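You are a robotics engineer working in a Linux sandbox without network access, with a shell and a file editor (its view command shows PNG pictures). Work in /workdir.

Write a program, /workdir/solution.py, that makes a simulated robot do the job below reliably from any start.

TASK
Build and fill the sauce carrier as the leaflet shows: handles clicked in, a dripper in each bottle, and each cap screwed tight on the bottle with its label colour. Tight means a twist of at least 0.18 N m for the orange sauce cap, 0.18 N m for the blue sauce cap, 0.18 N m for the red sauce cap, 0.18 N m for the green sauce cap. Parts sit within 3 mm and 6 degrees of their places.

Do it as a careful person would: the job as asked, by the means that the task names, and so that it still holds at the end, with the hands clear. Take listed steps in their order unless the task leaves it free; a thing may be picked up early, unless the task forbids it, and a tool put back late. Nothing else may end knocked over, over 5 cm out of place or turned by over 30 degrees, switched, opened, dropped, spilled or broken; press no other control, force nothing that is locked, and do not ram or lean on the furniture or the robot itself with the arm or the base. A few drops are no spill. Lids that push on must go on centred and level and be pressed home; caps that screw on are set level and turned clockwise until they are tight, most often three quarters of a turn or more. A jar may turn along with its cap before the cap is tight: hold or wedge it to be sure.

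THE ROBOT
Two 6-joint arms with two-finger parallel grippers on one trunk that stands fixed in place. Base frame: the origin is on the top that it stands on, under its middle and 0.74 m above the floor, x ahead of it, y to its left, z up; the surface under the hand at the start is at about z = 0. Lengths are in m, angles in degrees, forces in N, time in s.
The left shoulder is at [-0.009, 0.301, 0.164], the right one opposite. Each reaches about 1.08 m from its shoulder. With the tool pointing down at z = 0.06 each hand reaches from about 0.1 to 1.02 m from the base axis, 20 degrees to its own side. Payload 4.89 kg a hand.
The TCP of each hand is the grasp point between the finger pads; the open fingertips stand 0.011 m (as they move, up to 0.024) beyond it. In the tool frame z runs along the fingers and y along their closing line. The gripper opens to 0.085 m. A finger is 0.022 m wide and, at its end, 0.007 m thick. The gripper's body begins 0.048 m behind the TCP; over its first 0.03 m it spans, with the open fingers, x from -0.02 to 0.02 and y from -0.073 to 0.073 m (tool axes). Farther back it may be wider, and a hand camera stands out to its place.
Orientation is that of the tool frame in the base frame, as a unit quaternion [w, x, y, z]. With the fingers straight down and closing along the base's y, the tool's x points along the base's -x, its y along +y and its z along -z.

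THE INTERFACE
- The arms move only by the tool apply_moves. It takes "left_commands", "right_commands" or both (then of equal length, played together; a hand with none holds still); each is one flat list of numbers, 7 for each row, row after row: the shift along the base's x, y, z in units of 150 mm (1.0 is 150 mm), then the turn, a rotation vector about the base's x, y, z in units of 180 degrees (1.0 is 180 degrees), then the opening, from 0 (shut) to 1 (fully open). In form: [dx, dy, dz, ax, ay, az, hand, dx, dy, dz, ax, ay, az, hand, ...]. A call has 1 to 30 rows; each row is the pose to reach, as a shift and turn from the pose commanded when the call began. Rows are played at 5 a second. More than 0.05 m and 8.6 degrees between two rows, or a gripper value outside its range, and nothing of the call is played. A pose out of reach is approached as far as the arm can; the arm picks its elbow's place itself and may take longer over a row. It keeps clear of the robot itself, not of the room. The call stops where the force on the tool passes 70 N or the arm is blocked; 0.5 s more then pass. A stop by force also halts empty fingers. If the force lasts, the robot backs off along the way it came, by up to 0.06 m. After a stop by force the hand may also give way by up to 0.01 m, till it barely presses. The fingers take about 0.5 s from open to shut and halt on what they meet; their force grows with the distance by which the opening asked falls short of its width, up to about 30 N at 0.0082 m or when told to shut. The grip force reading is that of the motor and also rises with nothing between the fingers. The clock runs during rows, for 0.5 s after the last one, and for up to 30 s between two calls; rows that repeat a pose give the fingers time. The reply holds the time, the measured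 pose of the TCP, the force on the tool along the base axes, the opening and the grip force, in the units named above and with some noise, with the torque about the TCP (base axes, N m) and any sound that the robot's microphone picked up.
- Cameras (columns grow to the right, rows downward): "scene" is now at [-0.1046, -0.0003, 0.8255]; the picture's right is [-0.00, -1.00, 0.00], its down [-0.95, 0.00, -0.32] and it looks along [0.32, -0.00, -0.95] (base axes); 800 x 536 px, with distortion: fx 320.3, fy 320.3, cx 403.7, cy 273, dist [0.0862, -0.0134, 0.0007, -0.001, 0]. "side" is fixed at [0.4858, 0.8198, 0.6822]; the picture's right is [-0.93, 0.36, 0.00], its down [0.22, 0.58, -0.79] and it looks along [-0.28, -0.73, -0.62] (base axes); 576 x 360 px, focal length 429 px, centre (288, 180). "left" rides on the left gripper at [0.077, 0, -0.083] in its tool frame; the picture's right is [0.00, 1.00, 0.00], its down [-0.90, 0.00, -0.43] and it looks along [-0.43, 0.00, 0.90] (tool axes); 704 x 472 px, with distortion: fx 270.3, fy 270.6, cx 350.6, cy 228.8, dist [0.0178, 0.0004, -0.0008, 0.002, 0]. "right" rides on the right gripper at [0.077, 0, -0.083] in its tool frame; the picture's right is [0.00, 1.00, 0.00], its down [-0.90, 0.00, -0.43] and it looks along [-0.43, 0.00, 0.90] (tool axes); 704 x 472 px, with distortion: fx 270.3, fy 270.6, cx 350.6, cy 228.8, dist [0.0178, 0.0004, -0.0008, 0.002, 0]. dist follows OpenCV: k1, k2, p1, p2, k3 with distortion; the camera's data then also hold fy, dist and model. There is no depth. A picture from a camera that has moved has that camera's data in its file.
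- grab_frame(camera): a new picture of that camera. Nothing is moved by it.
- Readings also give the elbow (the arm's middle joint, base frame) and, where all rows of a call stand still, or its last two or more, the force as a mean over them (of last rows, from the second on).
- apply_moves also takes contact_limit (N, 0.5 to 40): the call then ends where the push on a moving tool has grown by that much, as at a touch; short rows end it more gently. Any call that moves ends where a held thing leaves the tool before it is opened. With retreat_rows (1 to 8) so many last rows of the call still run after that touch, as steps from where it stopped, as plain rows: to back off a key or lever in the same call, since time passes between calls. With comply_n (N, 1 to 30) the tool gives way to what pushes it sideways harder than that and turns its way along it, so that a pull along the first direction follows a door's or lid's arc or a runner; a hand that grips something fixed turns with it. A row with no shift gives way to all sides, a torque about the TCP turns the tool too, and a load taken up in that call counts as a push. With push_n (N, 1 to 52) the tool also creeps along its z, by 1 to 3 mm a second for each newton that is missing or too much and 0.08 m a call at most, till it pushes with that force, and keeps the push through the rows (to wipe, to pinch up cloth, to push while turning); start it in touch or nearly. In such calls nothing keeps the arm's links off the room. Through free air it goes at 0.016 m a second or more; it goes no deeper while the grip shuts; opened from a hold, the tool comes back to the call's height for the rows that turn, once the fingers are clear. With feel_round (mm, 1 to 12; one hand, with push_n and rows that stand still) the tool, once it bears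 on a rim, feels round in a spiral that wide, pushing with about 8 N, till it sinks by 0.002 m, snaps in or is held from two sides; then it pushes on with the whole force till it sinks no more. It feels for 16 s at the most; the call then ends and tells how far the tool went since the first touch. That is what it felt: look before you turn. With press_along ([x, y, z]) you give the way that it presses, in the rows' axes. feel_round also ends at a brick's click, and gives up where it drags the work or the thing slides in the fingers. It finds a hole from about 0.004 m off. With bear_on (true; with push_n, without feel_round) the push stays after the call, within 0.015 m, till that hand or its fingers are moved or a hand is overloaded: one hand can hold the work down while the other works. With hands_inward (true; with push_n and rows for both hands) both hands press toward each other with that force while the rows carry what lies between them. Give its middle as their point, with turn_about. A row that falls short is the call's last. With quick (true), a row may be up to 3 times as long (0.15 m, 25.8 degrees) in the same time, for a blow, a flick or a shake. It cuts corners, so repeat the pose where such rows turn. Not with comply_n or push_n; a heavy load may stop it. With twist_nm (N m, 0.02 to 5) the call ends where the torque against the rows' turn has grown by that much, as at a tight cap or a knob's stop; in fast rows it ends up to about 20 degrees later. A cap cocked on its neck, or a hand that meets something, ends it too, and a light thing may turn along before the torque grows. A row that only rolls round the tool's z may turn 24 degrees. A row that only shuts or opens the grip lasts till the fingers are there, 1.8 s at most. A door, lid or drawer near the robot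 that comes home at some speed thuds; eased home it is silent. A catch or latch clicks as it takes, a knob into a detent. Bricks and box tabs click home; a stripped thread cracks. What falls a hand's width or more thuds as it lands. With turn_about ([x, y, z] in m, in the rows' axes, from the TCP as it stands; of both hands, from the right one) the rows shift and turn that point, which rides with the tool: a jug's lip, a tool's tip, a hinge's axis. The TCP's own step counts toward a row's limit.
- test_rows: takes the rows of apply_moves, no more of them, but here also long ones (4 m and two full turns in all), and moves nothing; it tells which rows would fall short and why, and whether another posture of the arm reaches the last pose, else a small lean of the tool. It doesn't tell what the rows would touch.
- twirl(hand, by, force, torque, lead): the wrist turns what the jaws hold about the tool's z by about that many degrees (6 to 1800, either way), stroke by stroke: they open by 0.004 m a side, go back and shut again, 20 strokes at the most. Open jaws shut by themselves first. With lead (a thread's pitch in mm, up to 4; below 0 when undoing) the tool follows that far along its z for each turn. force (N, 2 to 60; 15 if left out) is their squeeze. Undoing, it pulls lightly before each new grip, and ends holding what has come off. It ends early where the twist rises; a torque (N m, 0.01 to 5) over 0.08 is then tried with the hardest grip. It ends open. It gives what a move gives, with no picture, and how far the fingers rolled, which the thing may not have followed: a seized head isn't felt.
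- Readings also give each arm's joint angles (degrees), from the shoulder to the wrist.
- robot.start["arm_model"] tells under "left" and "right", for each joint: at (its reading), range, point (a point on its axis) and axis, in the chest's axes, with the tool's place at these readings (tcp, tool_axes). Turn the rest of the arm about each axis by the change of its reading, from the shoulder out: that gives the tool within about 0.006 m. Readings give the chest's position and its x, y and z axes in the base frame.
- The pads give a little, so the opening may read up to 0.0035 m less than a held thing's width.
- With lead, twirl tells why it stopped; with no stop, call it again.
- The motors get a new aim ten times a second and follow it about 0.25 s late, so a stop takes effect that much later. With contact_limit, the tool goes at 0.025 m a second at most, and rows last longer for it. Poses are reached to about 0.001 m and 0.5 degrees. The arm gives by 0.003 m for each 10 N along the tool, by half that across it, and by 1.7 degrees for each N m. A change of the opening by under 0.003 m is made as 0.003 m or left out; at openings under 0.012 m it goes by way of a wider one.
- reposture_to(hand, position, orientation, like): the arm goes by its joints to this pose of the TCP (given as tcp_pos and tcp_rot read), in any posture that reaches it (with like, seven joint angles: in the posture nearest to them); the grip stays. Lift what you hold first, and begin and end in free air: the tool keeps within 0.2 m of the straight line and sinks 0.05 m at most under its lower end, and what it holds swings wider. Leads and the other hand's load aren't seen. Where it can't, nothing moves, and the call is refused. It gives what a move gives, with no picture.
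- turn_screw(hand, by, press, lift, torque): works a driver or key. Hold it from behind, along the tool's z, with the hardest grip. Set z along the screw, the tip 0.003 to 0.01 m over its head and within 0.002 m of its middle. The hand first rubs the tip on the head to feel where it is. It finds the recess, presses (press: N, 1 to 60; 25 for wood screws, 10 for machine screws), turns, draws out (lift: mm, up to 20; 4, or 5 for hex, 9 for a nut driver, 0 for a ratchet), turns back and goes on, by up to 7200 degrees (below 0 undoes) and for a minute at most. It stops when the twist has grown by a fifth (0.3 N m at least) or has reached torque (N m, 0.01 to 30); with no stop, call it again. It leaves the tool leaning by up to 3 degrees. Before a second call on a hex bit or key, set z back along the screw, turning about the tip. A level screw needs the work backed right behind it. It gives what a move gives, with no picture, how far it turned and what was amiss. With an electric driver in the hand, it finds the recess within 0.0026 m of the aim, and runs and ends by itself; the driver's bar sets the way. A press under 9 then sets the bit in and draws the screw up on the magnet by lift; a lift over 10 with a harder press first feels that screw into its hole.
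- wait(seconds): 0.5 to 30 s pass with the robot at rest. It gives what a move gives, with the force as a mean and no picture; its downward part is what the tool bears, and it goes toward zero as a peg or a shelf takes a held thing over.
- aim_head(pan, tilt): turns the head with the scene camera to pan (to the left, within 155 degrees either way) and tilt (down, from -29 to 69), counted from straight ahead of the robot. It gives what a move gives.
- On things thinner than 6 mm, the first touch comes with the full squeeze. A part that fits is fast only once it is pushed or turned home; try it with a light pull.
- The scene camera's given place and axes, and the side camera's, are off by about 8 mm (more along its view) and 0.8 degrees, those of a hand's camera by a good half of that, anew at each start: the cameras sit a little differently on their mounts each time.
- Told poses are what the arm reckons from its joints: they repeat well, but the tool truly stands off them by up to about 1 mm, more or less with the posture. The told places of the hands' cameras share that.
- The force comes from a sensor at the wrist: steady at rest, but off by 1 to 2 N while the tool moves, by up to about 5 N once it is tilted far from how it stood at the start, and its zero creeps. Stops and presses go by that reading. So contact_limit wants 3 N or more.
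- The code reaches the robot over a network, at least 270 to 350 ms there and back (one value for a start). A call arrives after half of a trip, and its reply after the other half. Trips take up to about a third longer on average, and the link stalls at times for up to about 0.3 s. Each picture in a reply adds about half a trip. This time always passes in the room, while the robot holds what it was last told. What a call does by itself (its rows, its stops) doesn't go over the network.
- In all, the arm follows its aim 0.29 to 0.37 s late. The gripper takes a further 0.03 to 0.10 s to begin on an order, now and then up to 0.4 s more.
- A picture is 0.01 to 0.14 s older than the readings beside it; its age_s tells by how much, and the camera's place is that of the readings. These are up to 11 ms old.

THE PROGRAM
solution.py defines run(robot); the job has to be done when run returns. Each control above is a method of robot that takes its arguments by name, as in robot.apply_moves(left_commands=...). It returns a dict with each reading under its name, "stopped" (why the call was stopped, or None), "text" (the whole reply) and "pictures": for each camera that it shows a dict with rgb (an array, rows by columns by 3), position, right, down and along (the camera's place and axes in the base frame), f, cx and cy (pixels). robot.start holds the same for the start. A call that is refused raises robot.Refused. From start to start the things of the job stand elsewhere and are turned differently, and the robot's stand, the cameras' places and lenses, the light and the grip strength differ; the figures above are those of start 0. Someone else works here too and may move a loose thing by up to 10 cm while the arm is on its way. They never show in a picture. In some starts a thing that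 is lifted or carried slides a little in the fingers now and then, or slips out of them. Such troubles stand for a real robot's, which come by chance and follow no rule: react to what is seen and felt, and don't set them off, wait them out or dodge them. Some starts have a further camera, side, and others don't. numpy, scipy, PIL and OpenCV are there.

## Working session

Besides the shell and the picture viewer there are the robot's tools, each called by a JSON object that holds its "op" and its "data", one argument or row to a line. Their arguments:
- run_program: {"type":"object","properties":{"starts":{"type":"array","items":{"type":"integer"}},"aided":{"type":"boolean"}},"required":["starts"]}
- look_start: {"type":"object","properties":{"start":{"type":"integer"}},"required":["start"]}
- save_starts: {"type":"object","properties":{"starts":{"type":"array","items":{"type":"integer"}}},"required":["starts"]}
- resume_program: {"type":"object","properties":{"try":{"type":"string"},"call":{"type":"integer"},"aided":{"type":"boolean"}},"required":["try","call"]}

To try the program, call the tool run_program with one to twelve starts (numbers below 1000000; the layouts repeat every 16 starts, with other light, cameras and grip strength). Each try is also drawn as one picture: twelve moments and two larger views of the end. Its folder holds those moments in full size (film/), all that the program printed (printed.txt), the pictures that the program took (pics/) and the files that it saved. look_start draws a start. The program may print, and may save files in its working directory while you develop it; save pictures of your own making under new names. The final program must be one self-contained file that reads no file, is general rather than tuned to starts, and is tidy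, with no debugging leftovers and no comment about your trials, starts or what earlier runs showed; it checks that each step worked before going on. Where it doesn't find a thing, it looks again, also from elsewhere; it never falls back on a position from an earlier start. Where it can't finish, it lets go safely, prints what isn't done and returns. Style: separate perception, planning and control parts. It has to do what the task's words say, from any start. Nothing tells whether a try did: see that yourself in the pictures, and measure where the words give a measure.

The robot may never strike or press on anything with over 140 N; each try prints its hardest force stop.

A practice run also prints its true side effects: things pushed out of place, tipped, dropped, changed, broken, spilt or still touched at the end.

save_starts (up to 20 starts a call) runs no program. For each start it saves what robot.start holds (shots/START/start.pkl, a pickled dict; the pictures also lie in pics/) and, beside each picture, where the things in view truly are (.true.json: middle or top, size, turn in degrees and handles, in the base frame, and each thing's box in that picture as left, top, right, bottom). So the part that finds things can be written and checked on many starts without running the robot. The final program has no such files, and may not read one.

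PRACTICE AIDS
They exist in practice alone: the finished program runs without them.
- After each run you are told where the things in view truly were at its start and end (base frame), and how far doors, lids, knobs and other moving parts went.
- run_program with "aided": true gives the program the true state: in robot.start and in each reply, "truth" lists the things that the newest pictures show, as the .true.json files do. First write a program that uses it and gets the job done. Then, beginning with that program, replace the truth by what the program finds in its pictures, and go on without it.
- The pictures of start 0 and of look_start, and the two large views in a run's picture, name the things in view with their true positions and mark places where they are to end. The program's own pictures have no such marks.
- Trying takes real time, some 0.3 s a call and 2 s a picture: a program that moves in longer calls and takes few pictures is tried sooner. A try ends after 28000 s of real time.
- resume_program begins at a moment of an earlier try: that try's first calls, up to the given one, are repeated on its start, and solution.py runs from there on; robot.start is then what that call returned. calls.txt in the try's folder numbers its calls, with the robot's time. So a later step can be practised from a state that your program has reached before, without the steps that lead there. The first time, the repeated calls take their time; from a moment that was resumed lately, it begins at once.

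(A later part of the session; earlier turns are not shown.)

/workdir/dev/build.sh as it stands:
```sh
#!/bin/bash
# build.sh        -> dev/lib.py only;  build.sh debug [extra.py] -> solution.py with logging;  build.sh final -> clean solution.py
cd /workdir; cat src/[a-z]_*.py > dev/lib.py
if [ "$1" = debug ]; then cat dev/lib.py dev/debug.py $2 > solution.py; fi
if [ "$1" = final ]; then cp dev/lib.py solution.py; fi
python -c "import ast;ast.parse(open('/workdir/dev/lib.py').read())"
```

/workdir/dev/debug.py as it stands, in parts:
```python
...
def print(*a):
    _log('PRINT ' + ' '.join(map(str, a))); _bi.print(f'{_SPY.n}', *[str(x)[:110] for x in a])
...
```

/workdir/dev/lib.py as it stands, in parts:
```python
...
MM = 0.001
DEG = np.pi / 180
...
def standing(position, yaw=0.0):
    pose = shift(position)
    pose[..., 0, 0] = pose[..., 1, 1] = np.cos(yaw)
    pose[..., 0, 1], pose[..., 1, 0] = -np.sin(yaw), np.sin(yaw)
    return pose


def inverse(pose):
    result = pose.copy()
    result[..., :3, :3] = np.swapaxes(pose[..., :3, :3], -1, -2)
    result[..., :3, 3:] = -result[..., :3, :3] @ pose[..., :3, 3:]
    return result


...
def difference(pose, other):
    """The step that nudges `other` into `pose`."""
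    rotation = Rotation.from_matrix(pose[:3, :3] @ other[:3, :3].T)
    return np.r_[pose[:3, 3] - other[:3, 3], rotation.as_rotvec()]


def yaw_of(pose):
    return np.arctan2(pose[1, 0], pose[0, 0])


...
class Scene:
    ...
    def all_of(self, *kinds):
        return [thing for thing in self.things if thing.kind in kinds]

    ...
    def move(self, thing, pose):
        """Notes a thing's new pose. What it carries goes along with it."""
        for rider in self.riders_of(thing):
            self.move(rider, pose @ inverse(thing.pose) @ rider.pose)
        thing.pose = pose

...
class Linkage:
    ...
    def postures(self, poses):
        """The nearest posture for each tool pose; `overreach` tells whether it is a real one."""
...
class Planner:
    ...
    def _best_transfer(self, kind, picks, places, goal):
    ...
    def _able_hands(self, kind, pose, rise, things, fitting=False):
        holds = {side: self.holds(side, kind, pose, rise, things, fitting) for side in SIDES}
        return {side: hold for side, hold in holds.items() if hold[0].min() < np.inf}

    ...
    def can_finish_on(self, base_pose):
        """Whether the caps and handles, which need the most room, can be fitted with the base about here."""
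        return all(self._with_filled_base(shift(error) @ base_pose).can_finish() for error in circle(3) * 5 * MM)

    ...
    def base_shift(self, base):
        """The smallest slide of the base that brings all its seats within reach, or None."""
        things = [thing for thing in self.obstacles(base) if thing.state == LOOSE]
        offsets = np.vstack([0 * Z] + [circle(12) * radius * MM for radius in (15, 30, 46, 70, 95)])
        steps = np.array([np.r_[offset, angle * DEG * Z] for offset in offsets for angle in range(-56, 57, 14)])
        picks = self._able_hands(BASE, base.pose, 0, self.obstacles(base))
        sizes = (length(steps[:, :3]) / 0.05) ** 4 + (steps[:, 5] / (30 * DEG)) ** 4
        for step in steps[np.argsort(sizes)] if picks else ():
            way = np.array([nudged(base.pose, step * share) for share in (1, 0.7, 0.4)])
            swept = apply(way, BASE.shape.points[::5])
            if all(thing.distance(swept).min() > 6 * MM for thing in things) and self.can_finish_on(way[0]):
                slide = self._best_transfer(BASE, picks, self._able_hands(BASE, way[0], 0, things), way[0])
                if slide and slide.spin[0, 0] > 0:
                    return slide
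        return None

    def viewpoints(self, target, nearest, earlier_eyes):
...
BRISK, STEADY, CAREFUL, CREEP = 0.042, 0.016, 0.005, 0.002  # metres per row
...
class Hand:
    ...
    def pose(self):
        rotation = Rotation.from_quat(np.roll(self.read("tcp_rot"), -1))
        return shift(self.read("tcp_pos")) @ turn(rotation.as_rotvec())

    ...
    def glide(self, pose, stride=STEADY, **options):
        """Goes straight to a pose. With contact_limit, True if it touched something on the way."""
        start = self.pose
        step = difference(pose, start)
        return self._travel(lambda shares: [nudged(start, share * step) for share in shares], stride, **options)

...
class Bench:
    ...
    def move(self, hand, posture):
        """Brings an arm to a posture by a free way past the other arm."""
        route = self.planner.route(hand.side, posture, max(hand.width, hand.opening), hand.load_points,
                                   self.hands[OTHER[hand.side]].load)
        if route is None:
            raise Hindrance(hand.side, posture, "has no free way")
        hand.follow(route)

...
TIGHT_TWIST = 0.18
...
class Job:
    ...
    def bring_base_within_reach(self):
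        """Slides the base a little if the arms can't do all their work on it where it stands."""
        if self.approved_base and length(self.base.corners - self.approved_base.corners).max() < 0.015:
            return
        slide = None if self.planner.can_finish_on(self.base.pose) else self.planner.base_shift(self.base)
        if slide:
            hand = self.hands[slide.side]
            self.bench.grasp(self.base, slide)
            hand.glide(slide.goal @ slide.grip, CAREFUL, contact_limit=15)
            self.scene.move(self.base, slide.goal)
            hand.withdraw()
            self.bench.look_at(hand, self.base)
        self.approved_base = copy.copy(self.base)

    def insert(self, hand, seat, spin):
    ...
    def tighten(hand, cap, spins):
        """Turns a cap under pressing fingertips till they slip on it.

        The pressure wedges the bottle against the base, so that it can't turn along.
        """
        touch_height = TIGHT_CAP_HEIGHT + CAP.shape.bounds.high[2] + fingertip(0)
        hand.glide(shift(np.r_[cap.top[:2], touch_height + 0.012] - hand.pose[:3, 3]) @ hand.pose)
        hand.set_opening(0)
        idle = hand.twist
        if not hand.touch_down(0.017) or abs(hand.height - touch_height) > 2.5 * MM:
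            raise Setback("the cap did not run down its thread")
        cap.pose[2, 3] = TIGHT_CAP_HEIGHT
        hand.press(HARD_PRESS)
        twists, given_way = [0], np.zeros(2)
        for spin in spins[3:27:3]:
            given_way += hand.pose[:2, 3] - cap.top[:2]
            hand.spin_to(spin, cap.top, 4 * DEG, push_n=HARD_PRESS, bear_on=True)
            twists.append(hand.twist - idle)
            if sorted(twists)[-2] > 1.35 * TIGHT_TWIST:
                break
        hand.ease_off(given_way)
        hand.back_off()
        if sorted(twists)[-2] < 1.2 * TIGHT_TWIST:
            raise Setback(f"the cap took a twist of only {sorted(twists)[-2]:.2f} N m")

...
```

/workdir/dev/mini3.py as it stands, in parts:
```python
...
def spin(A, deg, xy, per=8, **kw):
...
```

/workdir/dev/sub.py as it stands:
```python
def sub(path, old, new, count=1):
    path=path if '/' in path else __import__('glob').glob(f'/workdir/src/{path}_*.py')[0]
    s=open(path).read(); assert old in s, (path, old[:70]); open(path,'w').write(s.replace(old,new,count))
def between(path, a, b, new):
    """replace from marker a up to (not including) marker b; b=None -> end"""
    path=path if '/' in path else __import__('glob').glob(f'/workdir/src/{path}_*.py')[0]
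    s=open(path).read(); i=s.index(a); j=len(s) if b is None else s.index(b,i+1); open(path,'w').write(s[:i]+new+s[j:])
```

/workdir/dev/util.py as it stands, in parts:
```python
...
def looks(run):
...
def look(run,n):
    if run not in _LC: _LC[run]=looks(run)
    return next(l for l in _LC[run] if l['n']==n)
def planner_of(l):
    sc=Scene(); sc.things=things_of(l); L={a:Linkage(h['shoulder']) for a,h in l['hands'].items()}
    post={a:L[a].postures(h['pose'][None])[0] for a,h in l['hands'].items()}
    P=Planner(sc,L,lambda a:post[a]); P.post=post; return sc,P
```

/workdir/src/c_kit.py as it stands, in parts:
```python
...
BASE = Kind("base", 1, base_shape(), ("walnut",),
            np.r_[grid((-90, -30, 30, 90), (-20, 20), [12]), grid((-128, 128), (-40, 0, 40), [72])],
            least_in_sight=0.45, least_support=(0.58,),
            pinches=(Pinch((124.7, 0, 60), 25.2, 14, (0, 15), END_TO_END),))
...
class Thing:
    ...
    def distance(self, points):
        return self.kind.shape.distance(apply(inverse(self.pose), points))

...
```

```bash
cd /workdir && cat > /tmp/e1.py <<'E'
import sys; sys.path.insert(0,'/workdir/dev')
from sub import *
sub('g','''            if all(thing.distance(swept).min() > 6 * MM for thing in things) and self.can_finish_on(way[0]):
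                slide = self._best_transfer(BASE, picks, self._able_hands(BASE, way[0], 0, things), way[0])
                if slide and slide.spin[0, 0] > 0:
                    return slide
        return None
''','''            if all(thing.distance(swept).min() > 6 * MM for thing in things):
                slide = self._slide(picks, self._able_hands(BASE, way[0], 0, things), way[0])
                if slide and self.can_finish_on(way[0]):
                    return slide
        return None

    def _slide(self, picks, places, goal):
        """The best transfer of the base in which the wrist does not have to unwind, or None."""
        for side in picks.keys() & places.keys():
            (_, starts), (costs, ends) = picks[side], places[side]
            costs[np.abs(ends - starts).max(axis=-1) > 2] = np.inf
        return self._best_transfer(BASE, picks, places, goal)
''')
sub('i','''            hand.glide(slide.goal @ slide.grip, CAREFUL, contact_limit=15)
            self.scene.move(self.base, slide.goal)
''','''            try:
                hand.glide(slide.goal @ slide.grip, CAREFUL, contact_limit=15)
            finally:
                reached = hand.pose @ inverse(slide.grip)
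                self.scene.move(self.base, standing(reached[:3, 3] * [1, 1, 0], yaw_of(reached)))
''')
sub('i','sorted(twists)[-2] < 1.2 * TIGHT_TWIST','sorted(twists)[-2] < 1.25 * TIGHT_TWIST')
E
python /tmp/e1.py; dev/build.sh; python dev/lint.py; grep -n "^BASE =" -A5 src/c_kit.py; cat dev/t_plan.py
```

```text
2699 lines
168:BASE = Kind("base", 1, base_shape(), ("walnut",),
169-            np.r_[grid((-90, -30, 30, 90), (-20, 20), [12]), grid((-128, 128), (-40, 0, 40), [72])],
170-            least_in_sight=0.45, least_support=(0.58,),
171-            pinches=(Pinch((124.7, 0, 60), 25.2, 14, (0, 15), END_TO_END),))
172-SLAT = Kind("slat", 2, slat_shape(), ("wood",), grid((-105, -80, -30, 30, 80, 105), [0], (35, 54)),
173-            rests=((0, 0, 0), (90, 0, 0)), tray=BLUE_TRAY, sockets=((62, 0, 90), (120, 0, 90)),
from util import *
Y0=[0,.15,.6,.15,0,.15,.55,.15,.25,.55,.5,.15,.35,.15,.15,.25]
def true_scene(s):
    S=Scene(); x0=0 if s in (0,2,4,10) else .05; y0=Y0[s]
    truth=json.load(open(f'/workdir/shots/{s}/pics/000_scene.true.json'))
    truth=truth if isinstance(truth,list) else truth['things']
    S.things=true_things(truth)+[Thing(LEAFLET,shift([.455+x0,y0,0])),Thing(BLUE_TRAY,shift([.285+x0,y0+.3,0])),Thing(WHITE_TRAY,shift([.285+x0,y0-.285,0]))]
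    for t in S.things:
        if getattr(t,'tilt',0)>5:
            yaw={0:134,2:-101,4:18}[s]*DEG
            t.pose=standing(np.r_[t.middle[:2],S.floor_at(t.middle[None])],yaw)@t.kind.resting_poses[1]
    bc={0:(.191,-.316,.004),2:(.18,.215,.004),3:(.225,-.17,.004),8:(.112,.017,0),9:(.217,.228,.004),14:(.141,-.137,0)}.get(s,(.14,y0-.33 if y0<.4 else 0.02,0))
    S.things.append(Thing(CAP,shift(bc),sauce='blue'))
    return S
if __name__=='__main__':
  for s in map(int,sys.argv[1:]):
    S=true_scene(s); L={'left':Linkage([.06,.42,.164]),'right':Linkage([.06,-.42,.164])}
    Q={k:np.array([0,.36,.42,0,0,0.]) for k in L}; P=Planner(S,L,Q.get); base=S.all_of(BASE)[0]; t00=time.time()
    ok=P.can_finish_on(base.pose); print('start',s,'can finish',ok,round(time.time()-t00,1),end=' ')
    if not ok:
        tr=P.base_shift(base); print(tr and (tr.side,difference(tr.goal,base.pose)/U),round(time.time()-t00,1),end='')
        if tr: base.pose=tr.goal
    print(); out=[]
    def go(side,pose,w,load=np.zeros((0,3))):
        Q[OTHER[side]]=P.parking(OTHER[side]); q=L[side].postures(pose[None])[0]
        r=P.route(side,q,w,load,None); Q[side]=q; return 'X' if r is None else len(r)
    for step in LEAFLET_STEPS:
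        todo=P.in_order(step,base)
        while todo:
            t0=time.time()
            for seat,t in ((seat,t) for seat in todo for t in S.things if seat.takes(t)):
                goal=seat.pose_on(base.pose); tr=P.transfer(t,goal,seat.depth*MM+HOVER)
                if tr: break
            else: out.append(f'!!NO PLAN {[str(x) for x in todo]}'); break
            a=go(tr.side,backed_off(t.pose@tr.grip,STAND_OFF),tr.pinch.width*MM+FINGER_PLAY); Q[tr.side]=L[tr.side].postures(raised(t.pose@tr.grip,LIFT)[None])[0]
            t.state=HELD; direct=tr.goal is goal
            b=go(tr.side,raised(tr.goal@tr.spin@tr.grip,seat.depth*MM+HOVER if direct else LIFT),tr.pinch.width*MM,apply(inverse(tr.grip),t.kind.shape.corners[::max(1,len(t.kind.shape.corners)//50)]))
            t.pose=tr.goal@tr.spin; t.state=FITTED if direct else LOOSE; Q[tr.side]=L[tr.side].postures(backed_off(t.pose@tr.grip,STAND_OFF)[None])[0]
            if direct: todo.remove(seat)
            lean=np.arccos(np.clip(-tr.grip[2,2],-1,1))/DEG
            out.append(f"{seat.sauce[:1]}{seat.kind.name[:2]}:{tr.side[0].upper()}{'' if lean<1 else round(lean)}{'' if direct else '>RELAY'+str(tr.goal[:2,3])}({a}{b})")
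    print('  ',' '.join(out),round(time.time()-t00))
```

```bash
cd /workdir && cat > /tmp/e1.py <<'E'
import sys; sys.path.insert(0,'/workdir/dev')
from sub import *
sub('g','''        return self._best_transfer(BASE, picks, places, goal)
''','''        slide = self._best_transfer(BASE, picks, places, goal)
        return slide if slide and slide.spin[0, 0] > 0 else None
''')
E
python /tmp/e1.py; dev/build.sh; cat > dev/t_268.py <<'E'
from util import *
for run,n in (('045_start268',31),('045_start268',23),('045_start260',33),('045_start262',30),('045_start265',30),('045_start272',30)):
    n=max(l['n'] for l in looks(run) if l['n']<=n)
    l=look(run,n); sc,P=planner_of(l); b=sc.all_of(BASE)[0]; t0=time.time()
    if P.can_finish_on(b.pose): print(run,n,'can finish'); continue
    tr=P.base_shift(b)
    print(run,n,b.pose[:2,3],yaw_of(b.pose)/DEG,tr and (tr.side,difference(tr.goal,b.pose)/U,P.linkages[tr.side].postures(np.array([b.pose,tr.goal])@tr.grip)[:,5]),round(time.time()-t0))
E
cd dev && python -u t_268.py
```

```text
045_start268 31 [0.31 0.35] 178.10080379201003 ('left', array([ 44.43,  11.91,   0.  ,   0.  ,   0.  , -56.  ]), array([-1.78, -2.51])) 129
045_start268 23 [0.33 0.28] 177.7478377277128 ('left', array([  3.88, -14.49,   0.  ,   0.  ,   0.  ,  14.  ]), array([-1.59, -1.39])) 23
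045_start260 26 [0.24 0.01] 163.6586287446299 ('right', array([ 14.49,  -3.88,   0.  ,   0.  ,   0.  , -14.  ]), array([-2.51, -2.7 ])) 39
045_start262 28 [0.3  0.52] -158.137559582065 ('left', array([ 21.21,  21.21,   0.  ,   0.  ,   0.  , -42.  ]), array([-1.93, -2.47])) 88
045_start265 28 [0.31 0.58] 17.746799791855288 ('left', array([ 28.98,   7.76,   0.  ,   0.  ,   0.  , -14.  ]), array([-2.09, -2.23])) 32
045_start272 29 [ 0.23 -0.02] -34.50475428631024 ('left', array([  0.,   0.,   0.,   0.,   0., -14.]), array([-1.33, -1.52])) 22
```

```bash
cd /workdir && dev/build.sh debug; df -h /workdir | tail -1
```

```text
/dev/vda        252G  3.4G   78G   5% /
```

{"op": "run_program", "data": {
  "starts": [260,276,292,308,324,288,304,320,274,290,306,284],
  "aided": true
}}

```text
start 260: the program ran to its end; ended at 1763 s after 785 calls; force stops 0; side effects: none; picture: runs/046_start260/film.png
truly, at the start (base frame, m): sauce carrier base middle [0.237, 0.013, 0.036], turned 163.0 degrees; notched side slat middle [0.406, 0.3, 0.032], turned -90.0 degrees; notched side slat middle [0.348, 0.3, 0.032], turned -90.0 degrees; divider middle [0.286, 0.388, 0.032], turned -90.0 degrees; divider middle [0.286, 0.3, 0.032], turned -90.0 degrees; divider middle [0.286, 0.212, 0.032], turned -90.0 degrees; comeback sauce bottle middle [0.25, -0.36, 0.075], turned -90.0 degrees; white dripper middle [0.39, -0.179, 0.014], turned 53.0 degrees; ranch sauce bottle middle [0.39, -0.36, 0.075], turned -90.0 degrees; white dripper middle [0.301, -0.176, 0.015], turned -125.0 degrees; hot pepper sauce bottle middle [0.369, -0.212, 0.027], turned 108.0 degrees; white dripper middle [0.25, -0.21, 0.015], turned -90.0 degrees; green tomato sauce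 bottle middle [0.32, -0.36, 0.075], turned -90.0 degrees; white dripper middle [0.18, -0.21, 0.015], turned -90.0 degrees; wire carrier handle middle [0.206, 0.36, 0.041], turned 0.0 degrees; wire carrier handle middle [0.206, 0.241, 0.041], turned 0.0 degrees
truly, at the end (base frame, m): sauce carrier base middle [0.251, 0.009, 0.036], turned 150.0 degrees; notched side slat middle [0.235, -0.018, 0.04], turned -30.0 degrees; notched side slat middle [0.266, 0.035, 0.04], turned -30.0 degrees; divider middle [0.201, 0.037, 0.04], turned -120.0 degrees; divider middle [0.3, -0.019, 0.04], turned -120.0 degrees; divider middle [0.251, 0.01, 0.04], turned -119.0 degrees; comeback sauce bottle middle [0.325, -0.033, 0.083], turned -153.0 degrees; white dripper middle [0.275, -0.005, 0.156], turned -169.0 degrees; ranch sauce bottle middle [0.275, -0.005, 0.083], turned -149.0 degrees; white dripper middle [0.325, -0.034, 0.156], turned 123.0 degrees; hot pepper sauce bottle middle [0.226, 0.023, 0.083], turned 107.0 degrees; white dripper middle [0.226, 0.023, 0.156], turned 163.0 degrees; green tomato sauce bottle middle [0.177, 0.052, 0.083], turned -139.0 degrees; white dripper middle [0.177, 0.051, 0.156], turned 167.0 degrees; wire carrier handle middle [0.14, 0.072, 0.089], turned -29.0 degrees; wire carrier handle middle [0.362, -0.054, 0.089], turned -30.0 degrees
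648 Setback: the fingers did not close on the cap.
785 The carrier is built and filled.
calls 785 sim 1763 cpu 236

start 276: the program ran to its end; ended at 1688 s after 743 calls; force stops 0; side effects: none; picture: runs/046_start276/film.png
truly, at the start (base frame, m): sauce carrier base middle [0.237, 0.013, 0.036], turned 163.0 degrees; notched side slat middle [0.406, 0.299, 0.032], turned -90.0 degrees; notched side slat middle [0.348, 0.3, 0.032], turned -90.0 degrees; divider middle [0.286, 0.388, 0.032], turned -90.0 degrees; divider middle [0.286, 0.3, 0.032], turned -90.0 degrees; divider middle [0.286, 0.212, 0.032], turned -90.0 degrees; comeback sauce bottle middle [0.25, -0.36, 0.075], turned -90.0 degrees; white dripper middle [0.39, -0.179, 0.014], turned 53.0 degrees; ranch sauce bottle middle [0.39, -0.36, 0.075], turned -90.0 degrees; white dripper middle [0.301, -0.176, 0.015], turned -125.0 degrees; hot pepper sauce bottle middle [0.369, -0.212, 0.027], turned 108.0 degrees; white dripper middle [0.25, -0.21, 0.015], turned -90.0 degrees; green tomato sauce bottle middle [0.32, -0.36, 0.075], turned -90.0 degrees; white dripper middle [0.18, -0.21, 0.015], turned -90.0 degrees; wire carrier handle middle [0.206, 0.36, 0.041], turned 0.0 degrees; wire carrier handle middle [0.206, 0.24, 0.041], turned 0.0 degrees
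truly, at the end (base frame, m): sauce carrier base middle [0.251, 0.008, 0.036], turned 149.0 degrees; notched side slat middle [0.236, -0.018, 0.04], turned -31.0 degrees; notched side slat middle [0.267, 0.035, 0.04], turned -31.0 degrees; divider middle [0.203, 0.038, 0.04], turned -120.0 degrees; divider middle [0.301, -0.02, 0.04], turned -121.0 degrees; divider middle [0.252, 0.009, 0.04], turned -120.0 degrees; comeback sauce bottle middle [0.324, -0.036, 0.083], turned -164.0 degrees; white dripper middle [0.276, -0.006, 0.156], turned 178.0 degrees; ranch sauce bottle middle [0.275, -0.006, 0.083], turned -160.0 degrees; white dripper middle [0.324, -0.036, 0.156], turned 114.0 degrees; hot pepper sauce bottle middle [0.226, 0.022, 0.083], turned 100.0 degrees; white dripper middle [0.226, 0.022, 0.156], turned 174.0 degrees; green tomato sauce bottle middle [0.178, 0.05, 0.083], turned -143.0 degrees; white dripper middle [0.178, 0.051, 0.156], turned 152.0 degrees; wire carrier handle middle [0.141, 0.073, 0.089], turned -30.0 degrees; wire carrier handle middle [0.362, -0.057, 0.089], turned -31.0 degrees
743 The carrier is built and filled.
calls 743 sim 1688 cpu 230

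start 292: the program ran to its end; ended at 1925 s after 837 calls; force stops 0; side effects: none; picture: runs/046_start292/film.png
truly, at the start (base frame, m): sauce carrier base middle [0.237, 0.013, 0.036], turned 163.0 degrees; notched side slat middle [0.406, 0.3, 0.032], turned -90.0 degrees; notched side slat middle [0.348, 0.3, 0.032], turned -90.0 degrees; divider middle [0.286, 0.388, 0.032], turned -90.0 degrees; divider middle [0.286, 0.3, 0.032], turned -90.0 degrees; divider middle [0.286, 0.212, 0.032], turned -90.0 degrees; comeback sauce bottle middle [0.25, -0.36, 0.075], turned -90.0 degrees; white dripper middle [0.39, -0.179, 0.014], turned 52.0 degrees; ranch sauce bottle middle [0.39, -0.36, 0.075], turned -90.0 degrees; white dripper middle [0.301, -0.176, 0.015], turned -125.0 degrees; hot pepper sauce bottle middle [0.369, -0.212, 0.026], turned 108.0 degrees; white dripper middle [0.25, -0.21, 0.015], turned -90.0 degrees; green tomato sauce bottle middle [0.32, -0.36, 0.075], turned -90.0 degrees; white dripper middle [0.18, -0.21, 0.015], turned -90.0 degrees; wire carrier handle middle [0.206, 0.36, 0.041], turned 0.0 degrees; wire carrier handle middle [0.206, 0.241, 0.041], turned 0.0 degrees
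truly, at the end (base frame, m): sauce carrier base middle [0.195, 0.039, 0.036], turned 149.0 degrees; notched side slat middle [0.18, 0.012, 0.04], turned 149.0 degrees; notched side slat middle [0.211, 0.065, 0.04], turned 149.0 degrees; divider middle [0.147, 0.067, 0.04], turned -121.0 degrees; divider middle [0.246, 0.01, 0.04], turned -121.0 degrees; divider middle [0.196, 0.038, 0.04], turned -121.0 degrees; comeback sauce bottle middle [0.268, -0.004, 0.083], turned -134.0 degrees; white dripper middle [0.268, -0.003, 0.156], turned -140.0 degrees; ranch sauce bottle middle [0.219, 0.025, 0.083], turned -138.0 degrees; white dripper middle [0.219, 0.025, 0.156], turned 137.0 degrees; hot pepper sauce bottle middle [0.171, 0.054, 0.083], turned 141.0 degrees; white dripper middle [0.171, 0.053, 0.156], turned -161.0 degrees; green tomato sauce bottle middle [0.122, 0.082, 0.083], turned -123.0 degrees; white dripper middle [0.122, 0.082, 0.156], turned 161.0 degrees; wire carrier handle middle [0.085, 0.105, 0.089], turned -30.0 degrees; wire carrier handle middle [0.305, -0.026, 0.089], turned -31.0 degrees
44 Setback: the right arm does not see the base where it was.
136 Setback: the divider slipped out of the fingers.
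299 Setback: the right arm does not see the dripper where it was.
328 Setback: the left arm does not see the dripper where it was.
334 Setback: the right arm does not see the dripper where it was.
837 The carrier is built and filled.
calls 837 sim 1925 cpu 269

start 308: the program ran to its end; ended at 1772 s after 773 calls; force stops 0; side effects: none; picture: runs/046_start308/film.png
truly, at the start (base frame, m): sauce carrier base middle [0.237, 0.013, 0.036], turned 163.0 degrees; notched side slat middle [0.406, 0.3, 0.032], turned -90.0 degrees; notched side slat middle [0.348, 0.3, 0.032], turned -90.0 degrees; divider middle [0.286, 0.388, 0.032], turned -90.0 degrees; divider middle [0.286, 0.3, 0.032], turned -90.0 degrees; divider middle [0.286, 0.212, 0.032], turned -90.0 degrees; comeback sauce bottle middle [0.25, -0.36, 0.075], turned -90.0 degrees; white dripper middle [0.39, -0.179, 0.014], turned 52.0 degrees; ranch sauce bottle middle [0.39, -0.36, 0.075], turned -90.0 degrees; white dripper middle [0.301, -0.176, 0.015], turned -125.0 degrees; hot pepper sauce bottle middle [0.369, -0.212, 0.026], turned 108.0 degrees; white dripper middle [0.25, -0.21, 0.015], turned -90.0 degrees; green tomato sauce bottle middle [0.32, -0.36, 0.075], turned -90.0 degrees; white dripper middle [0.18, -0.21, 0.015], turned -90.0 degrees; wire carrier handle middle [0.206, 0.36, 0.041], turned 0.0 degrees; wire carrier handle middle [0.206, 0.24, 0.041], turned 0.0 degrees
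truly, at the end (base frame, m): sauce carrier base middle [0.252, 0.008, 0.036], turned 150.0 degrees; notched side slat middle [0.237, -0.018, 0.04], turned -30.0 degrees; notched side slat middle [0.268, 0.035, 0.04], turned -30.0 degrees; divider middle [0.302, -0.021, 0.04], turned -120.0 degrees; divider middle [0.253, 0.008, 0.04], turned -121.0 degrees; divider middle [0.204, 0.037, 0.04], turned -120.0 degrees; comeback sauce bottle middle [0.326, -0.035, 0.083], turned -152.0 degrees; white dripper middle [0.179, 0.052, 0.156], turned -166.0 degrees; ranch sauce bottle middle [0.276, -0.006, 0.083], turned -154.0 degrees; white dripper middle [0.326, -0.035, 0.156], turned 127.0 degrees; hot pepper sauce bottle middle [0.228, 0.023, 0.083], turned 108.0 degrees; white dripper middle [0.276, -0.006, 0.156], turned 175.0 degrees; green tomato sauce bottle middle [0.179, 0.052, 0.083], turned -137.0 degrees; white dripper middle [0.227, 0.023, 0.156], turned 160.0 degrees; wire carrier handle middle [0.142, 0.073, 0.089], turned -30.0 degrees; wire carrier handle middle [0.363, -0.056, 0.089], turned -30.0 degrees
773 The carrier is built and filled.
calls 773 sim 1772 cpu 212

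start 324: the program ran to its end; ended at 1639 s after 742 calls; force stops 0; side effects: none; picture: runs/046_start324/film.png
truly, at the start (base frame, m): sauce carrier base middle [0.237, 0.013, 0.036], turned 163.0 degrees; notched side slat middle [0.406, 0.3, 0.032], turned -90.0 degrees; notched side slat middle [0.348, 0.3, 0.032], turned -90.0 degrees; divider middle [0.286, 0.388, 0.032], turned -90.0 degrees; divider middle [0.286, 0.3, 0.032], turned -90.0 degrees; divider middle [0.286, 0.212, 0.032], turned -90.0 degrees; comeback sauce bottle middle [0.25, -0.36, 0.075], turned -90.0 degrees; white dripper middle [0.39, -0.179, 0.014], turned 53.0 degrees; ranch sauce bottle middle [0.39, -0.36, 0.075], turned -90.0 degrees; white dripper middle [0.301, -0.176, 0.015], turned -125.0 degrees; hot pepper sauce bottle middle [0.369, -0.212, 0.026], turned 108.0 degrees; white dripper middle [0.25, -0.21, 0.015], turned -90.0 degrees; green tomato sauce bottle middle [0.32, -0.36, 0.075], turned -90.0 degrees; white dripper middle [0.18, -0.21, 0.015], turned -90.0 degrees; wire carrier handle middle [0.206, 0.36, 0.041], turned 0.0 degrees; wire carrier handle middle [0.206, 0.24, 0.041], turned 0.0 degrees
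truly, at the end (base frame, m): sauce carrier base middle [0.253, 0.01, 0.036], turned 150.0 degrees; notched side slat middle [0.237, -0.016, 0.04], turned -30.0 degrees; notched side slat middle [0.267, 0.037, 0.04], turned -30.0 degrees; divider middle [0.204, 0.039, 0.04], turned -120.0 degrees; divider middle [0.302, -0.018, 0.04], turned -119.0 degrees; divider middle [0.252, 0.01, 0.04], turned -119.0 degrees; comeback sauce bottle middle [0.327, -0.032, 0.083], turned -167.0 degrees; white dripper middle [0.278, -0.003, 0.156], turned -167.0 degrees; ranch sauce bottle middle [0.278, -0.003, 0.083], turned -148.0 degrees; white dripper middle [0.327, -0.032, 0.156], turned 112.0 degrees; hot pepper sauce bottle middle [0.229, 0.024, 0.083], turned 92.0 degrees; white dripper middle [0.229, 0.025, 0.156], turned 147.0 degrees; green tomato sauce bottle middle [0.18, 0.052, 0.083], turned -136.0 degrees; white dripper middle [0.18, 0.052, 0.156], turned 165.0 degrees; wire carrier handle middle [0.142, 0.074, 0.089], turned -30.0 degrees; wire carrier handle middle [0.364, -0.054, 0.089], turned -31.0 degrees
742 The carrier is built and filled.
calls 742 sim 1639 cpu 223

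start 288: the program ran to its end; ended at 1705 s after 774 calls; force stops 0; side effects: none; picture: runs/046_start288/film.png
truly, at the start (base frame, m): sauce carrier base middle [0.23, -0.019, 0.036], turned -34.0 degrees; notched side slat middle [0.406, 0.3, 0.032], turned -90.0 degrees; notched side slat middle [0.348, 0.3, 0.032], turned -90.0 degrees; divider middle [0.286, 0.388, 0.032], turned -90.0 degrees; divider middle [0.286, 0.3, 0.032], turned -90.0 degrees; divider middle [0.286, 0.212, 0.032], turned -90.0 degrees; comeback sauce bottle middle [0.25, -0.36, 0.075], turned -90.0 degrees; white dripper middle [0.39, -0.21, 0.015], turned -90.0 degrees; ranch sauce bottle middle [0.39, -0.36, 0.075], turned -90.0 degrees; white dripper middle [0.32, -0.21, 0.015], turned -90.0 degrees; hot pepper sauce bottle middle [-0.048, -0.181, 0.023], turned 44.0 degrees; white dripper middle [0.25, -0.21, 0.015], turned -90.0 degrees; green tomato sauce bottle middle [0.32, -0.36, 0.075], turned -90.0 degrees; white dripper middle [0.18, -0.21, 0.015], turned -90.0 degrees; wire carrier handle middle [0.206, 0.36, 0.041], turned 0.0 degrees; wire carrier handle middle [0.206, 0.24, 0.041], turned 0.0 degrees
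truly, at the end (base frame, m): sauce carrier base middle [0.234, -0.023, 0.036], turned -48.0 degrees; notched side slat middle [0.257, -0.003, 0.04], turned 132.0 degrees; notched side slat middle [0.211, -0.044, 0.04], turned -48.0 degrees; divider middle [0.196, 0.019, 0.04], turned -138.0 degrees; divider middle [0.272, -0.065, 0.04], turned -138.0 degrees; divider middle [0.233, -0.023, 0.04], turned -138.0 degrees; comeback sauce bottle middle [0.177, 0.04, 0.083], turned -136.0 degrees; white dripper middle [0.177, 0.041, 0.156], turned -176.0 degrees; ranch sauce bottle middle [0.214, -0.001, 0.083], turned -148.0 degrees; white dripper middle [0.213, -0.002, 0.156], turned 179.0 degrees; hot pepper sauce bottle middle [0.252, -0.044, 0.083], turned -43.0 degrees; white dripper middle [0.252, -0.043, 0.156], turned 140.0 degrees; green tomato sauce bottle middle [0.291, -0.086, 0.083], turned -163.0 degrees; white dripper middle [0.292, -0.086, 0.156], turned 159.0 degrees; wire carrier handle middle [0.32, -0.118, 0.089], turned -48.0 degrees; wire carrier handle middle [0.148, 0.072, 0.089], turned -47.0 degrees
774 The carrier is built and filled.
calls 774 sim 1704 cpu 184

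start 304: the program ran to its end; ended at 1621 s after 722 calls; force stops 0; side effects: none; picture: runs/046_start304/film.png
truly, at the start (base frame, m): sauce carrier base middle [0.23, -0.019, 0.036], turned -34.0 degrees; notched side slat middle [0.406, 0.3, 0.032], turned -90.0 degrees; notched side slat middle [0.348, 0.3, 0.032], turned -90.0 degrees; divider middle [0.286, 0.388, 0.032], turned -90.0 degrees; divider middle [0.286, 0.3, 0.032], turned -90.0 degrees; divider middle [0.286, 0.212, 0.032], turned -90.0 degrees; comeback sauce bottle middle [0.25, -0.36, 0.075], turned -90.0 degrees; white dripper middle [0.39, -0.21, 0.015], turned -90.0 degrees; ranch sauce bottle middle [0.39, -0.36, 0.075], turned -90.0 degrees; white dripper middle [0.32, -0.21, 0.015], turned -90.0 degrees; hot pepper sauce bottle middle [-0.048, -0.181, 0.023], turned 44.0 degrees; white dripper middle [0.25, -0.21, 0.015], turned -90.0 degrees; green tomato sauce bottle middle [0.32, -0.36, 0.075], turned -90.0 degrees; white dripper middle [0.18, -0.21, 0.015], turned -90.0 degrees; wire carrier handle middle [0.206, 0.36, 0.041], turned 0.0 degrees; wire carrier handle middle [0.206, 0.24, 0.041], turned 0.0 degrees
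truly, at the end (base frame, m): sauce carrier base middle [0.233, -0.019, 0.036], turned -47.0 degrees; notched side slat middle [0.256, 0.002, 0.04], turned 133.0 degrees; notched side slat middle [0.21, -0.039, 0.04], turned -48.0 degrees; divider middle [0.271, -0.06, 0.04], turned -138.0 degrees; divider middle [0.195, 0.023, 0.04], turned -138.0 degrees; divider middle [0.233, -0.019, 0.04], turned -138.0 degrees; comeback sauce bottle middle [0.176, 0.043, 0.083], turned -128.0 degrees; white dripper middle [0.177, 0.043, 0.156], turned -170.0 degrees; ranch sauce bottle middle [0.214, 0.003, 0.083], turned -138.0 degrees; white dripper middle [0.252, -0.039, 0.156], turned 177.0 degrees; hot pepper sauce bottle middle [0.252, -0.04, 0.083], turned 32.0 degrees; white dripper middle [0.214, 0.003, 0.156], turned 177.0 degrees; green tomato sauce bottle middle [0.291, -0.081, 0.083], turned -153.0 degrees; white dripper middle [0.29, -0.081, 0.156], turned 162.0 degrees; wire carrier handle middle [0.32, -0.113, 0.089], turned -48.0 degrees; wire carrier handle middle [0.147, 0.076, 0.089], turned -48.0 degrees
722 The carrier is built and filled.
calls 722 sim 1621 cpu 166

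start 320: the program ran to its end; ended at 1629 s after 708 calls; force stops 0; side effects: none; picture: runs/046_start320/film.png
truly, at the start (base frame, m): sauce carrier base middle [0.23, -0.019, 0.036], turned -34.0 degrees; notched side slat middle [0.406, 0.3, 0.032], turned -90.0 degrees; notched side slat middle [0.348, 0.3, 0.032], turned -90.0 degrees; divider middle [0.286, 0.388, 0.032], turned -90.0 degrees; divider middle [0.286, 0.3, 0.032], turned -90.0 degrees; divider middle [0.286, 0.212, 0.032], turned -90.0 degrees; comeback sauce bottle middle [0.25, -0.36, 0.075], turned -90.0 degrees; white dripper middle [0.39, -0.21, 0.015], turned -90.0 degrees; ranch sauce bottle middle [0.39, -0.36, 0.075], turned -90.0 degrees; white dripper middle [0.32, -0.21, 0.015], turned -90.0 degrees; hot pepper sauce bottle middle [-0.048, -0.181, 0.023], turned 44.0 degrees; white dripper middle [0.25, -0.21, 0.015], turned -90.0 degrees; green tomato sauce bottle middle [0.32, -0.36, 0.075], turned -90.0 degrees; white dripper middle [0.18, -0.21, 0.015], turned -90.0 degrees; wire carrier handle middle [0.206, 0.36, 0.041], turned 0.0 degrees; wire carrier handle middle [0.206, 0.241, 0.041], turned 0.0 degrees
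truly, at the end (base frame, m): sauce carrier base middle [0.217, -0.018, 0.036], turned -49.0 degrees; notched side slat middle [0.24, 0.002, 0.04], turned 131.0 degrees; notched side slat middle [0.194, -0.039, 0.04], turned -49.0 degrees; divider middle [0.217, -0.019, 0.04], turned -139.0 degrees; divider middle [0.254, -0.062, 0.04], turned -139.0 degrees; divider middle [0.18, 0.025, 0.04], turned -139.0 degrees; comeback sauce bottle middle [0.161, 0.044, 0.083], turned -125.0 degrees; ranch sauce bottle middle [0.197, 0.004, 0.083], turned -144.0 degrees; white dripper middle [0.235, -0.039, 0.156], turned 171.0 degrees; hot pepper sauce bottle middle [0.235, -0.039, 0.083], turned 42.0 degrees; white dripper middle [0.197, 0.003, 0.156], turned -179.0 degrees; green tomato sauce bottle middle [0.272, -0.083, 0.083], turned -157.0 degrees; white dripper middle [0.272, -0.082, 0.156], turned 157.0 degrees; wire carrier handle middle [0.301, -0.114, 0.089], turned -49.0 degrees; wire carrier handle middle [0.133, 0.078, 0.089], turned -49.0 degrees; orange sauce cap middle [0.161, 0.044, 0.155], turned -56.0 degrees
368 Setback: the fingers did not close on the cap.
708 The carrier is built and filled.
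calls 708 sim 1628 cpu 168

start 274: the program ran to its end; ended at 1647 s after 738 calls; force stops 0; side effects: none; picture: runs/046_start274/film.png
truly, at the start (base frame, m): sauce carrier base middle [0.309, 0.59, 0.036], turned -91.0 degrees; notched side slat middle [0.405, 0.9, 0.032], turned -90.0 degrees; notched side slat middle [0.347, 0.9, 0.032], turned -90.0 degrees; divider middle [0.285, 0.988, 0.032], turned -90.0 degrees; divider middle [0.285, 0.9, 0.032], turned -90.0 degrees; divider middle [0.285, 0.812, 0.032], turned -90.0 degrees; comeback sauce bottle middle [0.251, 0.24, 0.075], turned -90.0 degrees; white dripper middle [0.391, 0.389, 0.015], turned -90.0 degrees; ranch sauce bottle middle [0.391, 0.239, 0.075], turned -90.0 degrees; white dripper middle [0.321, 0.39, 0.015], turned -90.0 degrees; hot pepper sauce bottle middle [0.039, 0.13, 0.023], turned 169.0 degrees; white dripper middle [0.251, 0.39, 0.015], turned -90.0 degrees; green tomato sauce bottle middle [0.321, 0.24, 0.075], turned -90.0 degrees; white dripper middle [0.181, 0.39, 0.015], turned -90.0 degrees; wire carrier handle middle [0.205, 0.96, 0.041], turned 0.0 degrees; wire carrier handle middle [0.205, 0.84, 0.041], turned 0.0 degrees
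truly, at the end (base frame, m): sauce carrier base middle [0.309, 0.592, 0.036], turned -91.0 degrees; notched side slat middle [0.279, 0.592, 0.04], turned -91.0 degrees; notched side slat middle [0.34, 0.591, 0.04], turned -91.0 degrees; divider middle [0.309, 0.535, 0.04], turned 179.0 degrees; divider middle [0.31, 0.648, 0.04], turned 179.0 degrees; divider middle [0.31, 0.591, 0.04], turned 179.0 degrees; comeback sauce bottle middle [0.311, 0.678, 0.083], turned -129.0 degrees; ranch sauce bottle middle [0.31, 0.621, 0.083], turned -136.0 degrees; hot pepper sauce bottle middle [0.309, 0.562, 0.083], turned -28.0 degrees; green tomato sauce bottle middle [0.307, 0.506, 0.083], turned -150.0 degrees; wire carrier handle middle [0.308, 0.464, 0.089], turned -91.0 degrees; wire carrier handle middle [0.312, 0.72, 0.089], turned -91.0 degrees; orange sauce cap middle [0.311, 0.678, 0.155], turned -8.0 degrees; blue sauce cap middle [0.31, 0.621, 0.155], turned 32.0 degrees; red sauce cap middle [0.309, 0.562, 0.155], turned -11.0 degrees; green sauce cap middle [0.307, 0.506, 0.155], turned -51.0 degrees
738 The carrier is built and filled.
calls 738 sim 1646 cpu 195

start 290: the program ran to its end; ended at 1686 s after 770 calls; force stops 0; side effects: none; picture: runs/046_start290/film.png
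truly, at the start (base frame, m): sauce carrier base middle [0.309, 0.59, 0.036], turned -91.0 degrees; notched side slat middle [0.405, 0.9, 0.032], turned -90.0 degrees; notched side slat middle [0.347, 0.9, 0.032], turned -90.0 degrees; divider middle [0.285, 0.988, 0.032], turned -90.0 degrees; divider middle [0.285, 0.9, 0.032], turned -90.0 degrees; divider middle [0.285, 0.812, 0.032], turned -90.0 degrees; comeback sauce bottle middle [0.251, 0.24, 0.075], turned -90.0 degrees; white dripper middle [0.391, 0.389, 0.015], turned -90.0 degrees; ranch sauce bottle middle [0.391, 0.239, 0.075], turned -90.0 degrees; white dripper middle [0.321, 0.39, 0.015], turned -90.0 degrees; hot pepper sauce bottle middle [0.039, 0.13, 0.023], turned 169.0 degrees; white dripper middle [0.251, 0.39, 0.015], turned -90.0 degrees; green tomato sauce bottle middle [0.321, 0.24, 0.075], turned -90.0 degrees; white dripper middle [0.181, 0.39, 0.015], turned -90.0 degrees; wire carrier handle middle [0.205, 0.96, 0.041], turned 0.0 degrees; wire carrier handle middle [0.205, 0.84, 0.041], turned 0.0 degrees
truly, at the end (base frame, m): sauce carrier base middle [0.309, 0.591, 0.036], turned -91.0 degrees; notched side slat middle [0.339, 0.592, 0.04], turned -91.0 degrees; notched side slat middle [0.278, 0.592, 0.04], turned -91.0 degrees; divider middle [0.308, 0.535, 0.04], turned 179.0 degrees; divider middle [0.309, 0.649, 0.04], turned 179.0 degrees; divider middle [0.309, 0.592, 0.04], turned 179.0 degrees; comeback sauce bottle middle [0.311, 0.677, 0.083], turned -134.0 degrees; white dripper middle [0.309, 0.564, 0.156], turned -173.0 degrees; ranch sauce bottle middle [0.309, 0.62, 0.083], turned -157.0 degrees; hot pepper sauce bottle middle [0.308, 0.564, 0.083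], turned -39.0 degrees; white dripper middle [0.31, 0.677, 0.156], turned -130.0 degrees; green tomato sauce bottle middle [0.307, 0.506, 0.083], turned -161.0 degrees; white dripper middle [0.306, 0.506, 0.156], turned 168.0 degrees; wire carrier handle middle [0.307, 0.463, 0.089], turned -91.0 degrees; wire carrier handle middle [0.311, 0.719, 0.089], turned -91.0 degrees; orange sauce cap middle [0.311, 0.677, 0.155], turned -2.0 degrees
770 The carrier is built and filled.
calls 770 sim 1686 cpu 203

start 306: the program ran to its end; ended at 1740 s after 825 calls; force stops 0; side effects: none; picture: runs/046_start306/film.png
truly, at the start (base frame, m): sauce carrier base middle [0.309, 0.59, 0.036], turned -91.0 degrees; notched side slat middle [0.405, 0.9, 0.032], turned -90.0 degrees; notched side slat middle [0.347, 0.9, 0.032], turned -90.0 degrees; divider middle [0.285, 0.988, 0.032], turned -90.0 degrees; divider middle [0.285, 0.9, 0.032], turned -90.0 degrees; divider middle [0.285, 0.812, 0.032], turned -90.0 degrees; comeback sauce bottle middle [0.251, 0.24, 0.075], turned -90.0 degrees; white dripper middle [0.391, 0.389, 0.015], turned -90.0 degrees; ranch sauce bottle middle [0.391, 0.239, 0.075], turned -90.0 degrees; white dripper middle [0.321, 0.39, 0.015], turned -90.0 degrees; hot pepper sauce bottle middle [0.039, 0.13, 0.023], turned 169.0 degrees; white dripper middle [0.251, 0.39, 0.015], turned -90.0 degrees; green tomato sauce bottle middle [0.321, 0.24, 0.075], turned -90.0 degrees; white dripper middle [0.181, 0.39, 0.015], turned -90.0 degrees; wire carrier handle middle [0.205, 0.96, 0.041], turned 0.0 degrees; wire carrier handle middle [0.205, 0.84, 0.041], turned 0.0 degrees
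truly, at the end (base frame, m): sauce carrier base middle [0.308, 0.592, 0.036], turned -91.0 degrees; notched side slat middle [0.338, 0.591, 0.04], turned -91.0 degrees; notched side slat middle [0.277, 0.593, 0.04], turned -91.0 degrees; divider middle [0.307, 0.535, 0.04], turned 179.0 degrees; divider middle [0.309, 0.649, 0.04], turned 179.0 degrees; divider middle [0.307, 0.592, 0.04], turned 179.0 degrees; comeback sauce bottle middle [0.31, 0.677, 0.083], turned -154.0 degrees; white dripper middle [0.307, 0.506, 0.156], turned 162.0 degrees; ranch sauce bottle middle [0.309, 0.62, 0.083], turned -160.0 degrees; hot pepper sauce bottle middle [0.309, 0.563, 0.083], turned -29.0 degrees; white dripper middle [0.31, 0.677, 0.156], turned -174.0 degrees; green tomato sauce bottle middle [0.307, 0.506, 0.083], turned 177.0 degrees; white dripper middle [0.309, 0.563, 0.156], turned 176.0 degrees; wire carrier handle middle [0.306, 0.464, 0.089], turned -91.0 degrees; wire carrier handle middle [0.311, 0.72, 0.089], turned -91.0 degrees; orange sauce cap middle [0.31, 0.677, 0.155], turned -12.0 degrees
36 Setback: the slat slipped out of the fingers.
298 Setback: the fingers did not close on the dripper.
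825 The carrier is built and filled.
calls 825 sim 1740 cpu 185

start 284: the program ran to its end; ended at 1355 s after 654 calls; force stops 0; side effects: none; picture: runs/046_start284/film.png
truly, at the start (base frame, m): sauce carrier base middle [0.331, 0.283, 0.036], turned 178.0 degrees; notched side slat middle [0.455, 0.65, 0.032], turned -90.0 degrees; notched side slat middle [0.397, 0.65, 0.032], turned -90.0 degrees; divider middle [0.335, 0.738, 0.032], turned -90.0 degrees; divider middle [0.335, 0.65, 0.032], turned -90.0 degrees; divider middle [0.335, 0.562, 0.032], turned -90.0 degrees; comeback sauce bottle middle [0.3, -0.01, 0.075], turned -90.0 degrees; white dripper middle [0.44, 0.14, 0.015], turned -90.0 degrees; ranch sauce bottle middle [0.44, -0.01, 0.075], turned -90.0 degrees; white dripper middle [0.37, 0.14, 0.015], turned -90.0 degrees; hot pepper sauce bottle middle [0.126, -0.041, 0.071], turned 172.0 degrees; white dripper middle [0.3, 0.14, 0.015], turned -90.0 degrees; green tomato sauce bottle middle [0.37, -0.01, 0.075], turned -90.0 degrees; white dripper middle [0.23, 0.14, 0.015], turned -90.0 degrees; wire carrier handle middle [0.255, 0.71, 0.041], turned 0.0 degrees; wire carrier handle middle [0.255, 0.59, 0.041], turned 0.0 degrees
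truly, at the end (base frame, m): sauce carrier base middle [0.336, 0.271, 0.036], turned -169.0 degrees; notched side slat middle [0.342, 0.242, 0.04], turned -169.0 degrees; notched side slat middle [0.33, 0.302, 0.04], turned -169.0 degrees; divider middle [0.281, 0.261, 0.04], turned -79.0 degrees; divider middle [0.391, 0.284, 0.04], turned -79.0 degrees; divider middle [0.336, 0.272, 0.04], turned -79.0 degrees; comeback sauce bottle middle [0.419, 0.289, 0.083], turned -174.0 degrees; white dripper middle [0.309, 0.265, 0.156], turned 141.0 degrees; ranch sauce bottle middle [0.364, 0.276, 0.083], turned 173.0 degrees; white dripper middle [0.419, 0.289, 0.156], turned 174.0 degrees; hot pepper sauce bottle middle [0.309, 0.265, 0.083], turned 105.0 degrees; white dripper middle [0.364, 0.276, 0.156], turned 172.0 degrees; green tomato sauce bottle middle [0.252, 0.255, 0.083], turned 167.0 degrees; white dripper middle [0.252, 0.255, 0.156], turned 166.0 degrees; wire carrier handle middle [0.21, 0.246, 0.089], turned -169.0 degrees; wire carrier handle middle [0.461, 0.296, 0.089], turned -169.0 degrees
654 The carrier is built and filled.
calls 654 sim 1355 cpu 130
```

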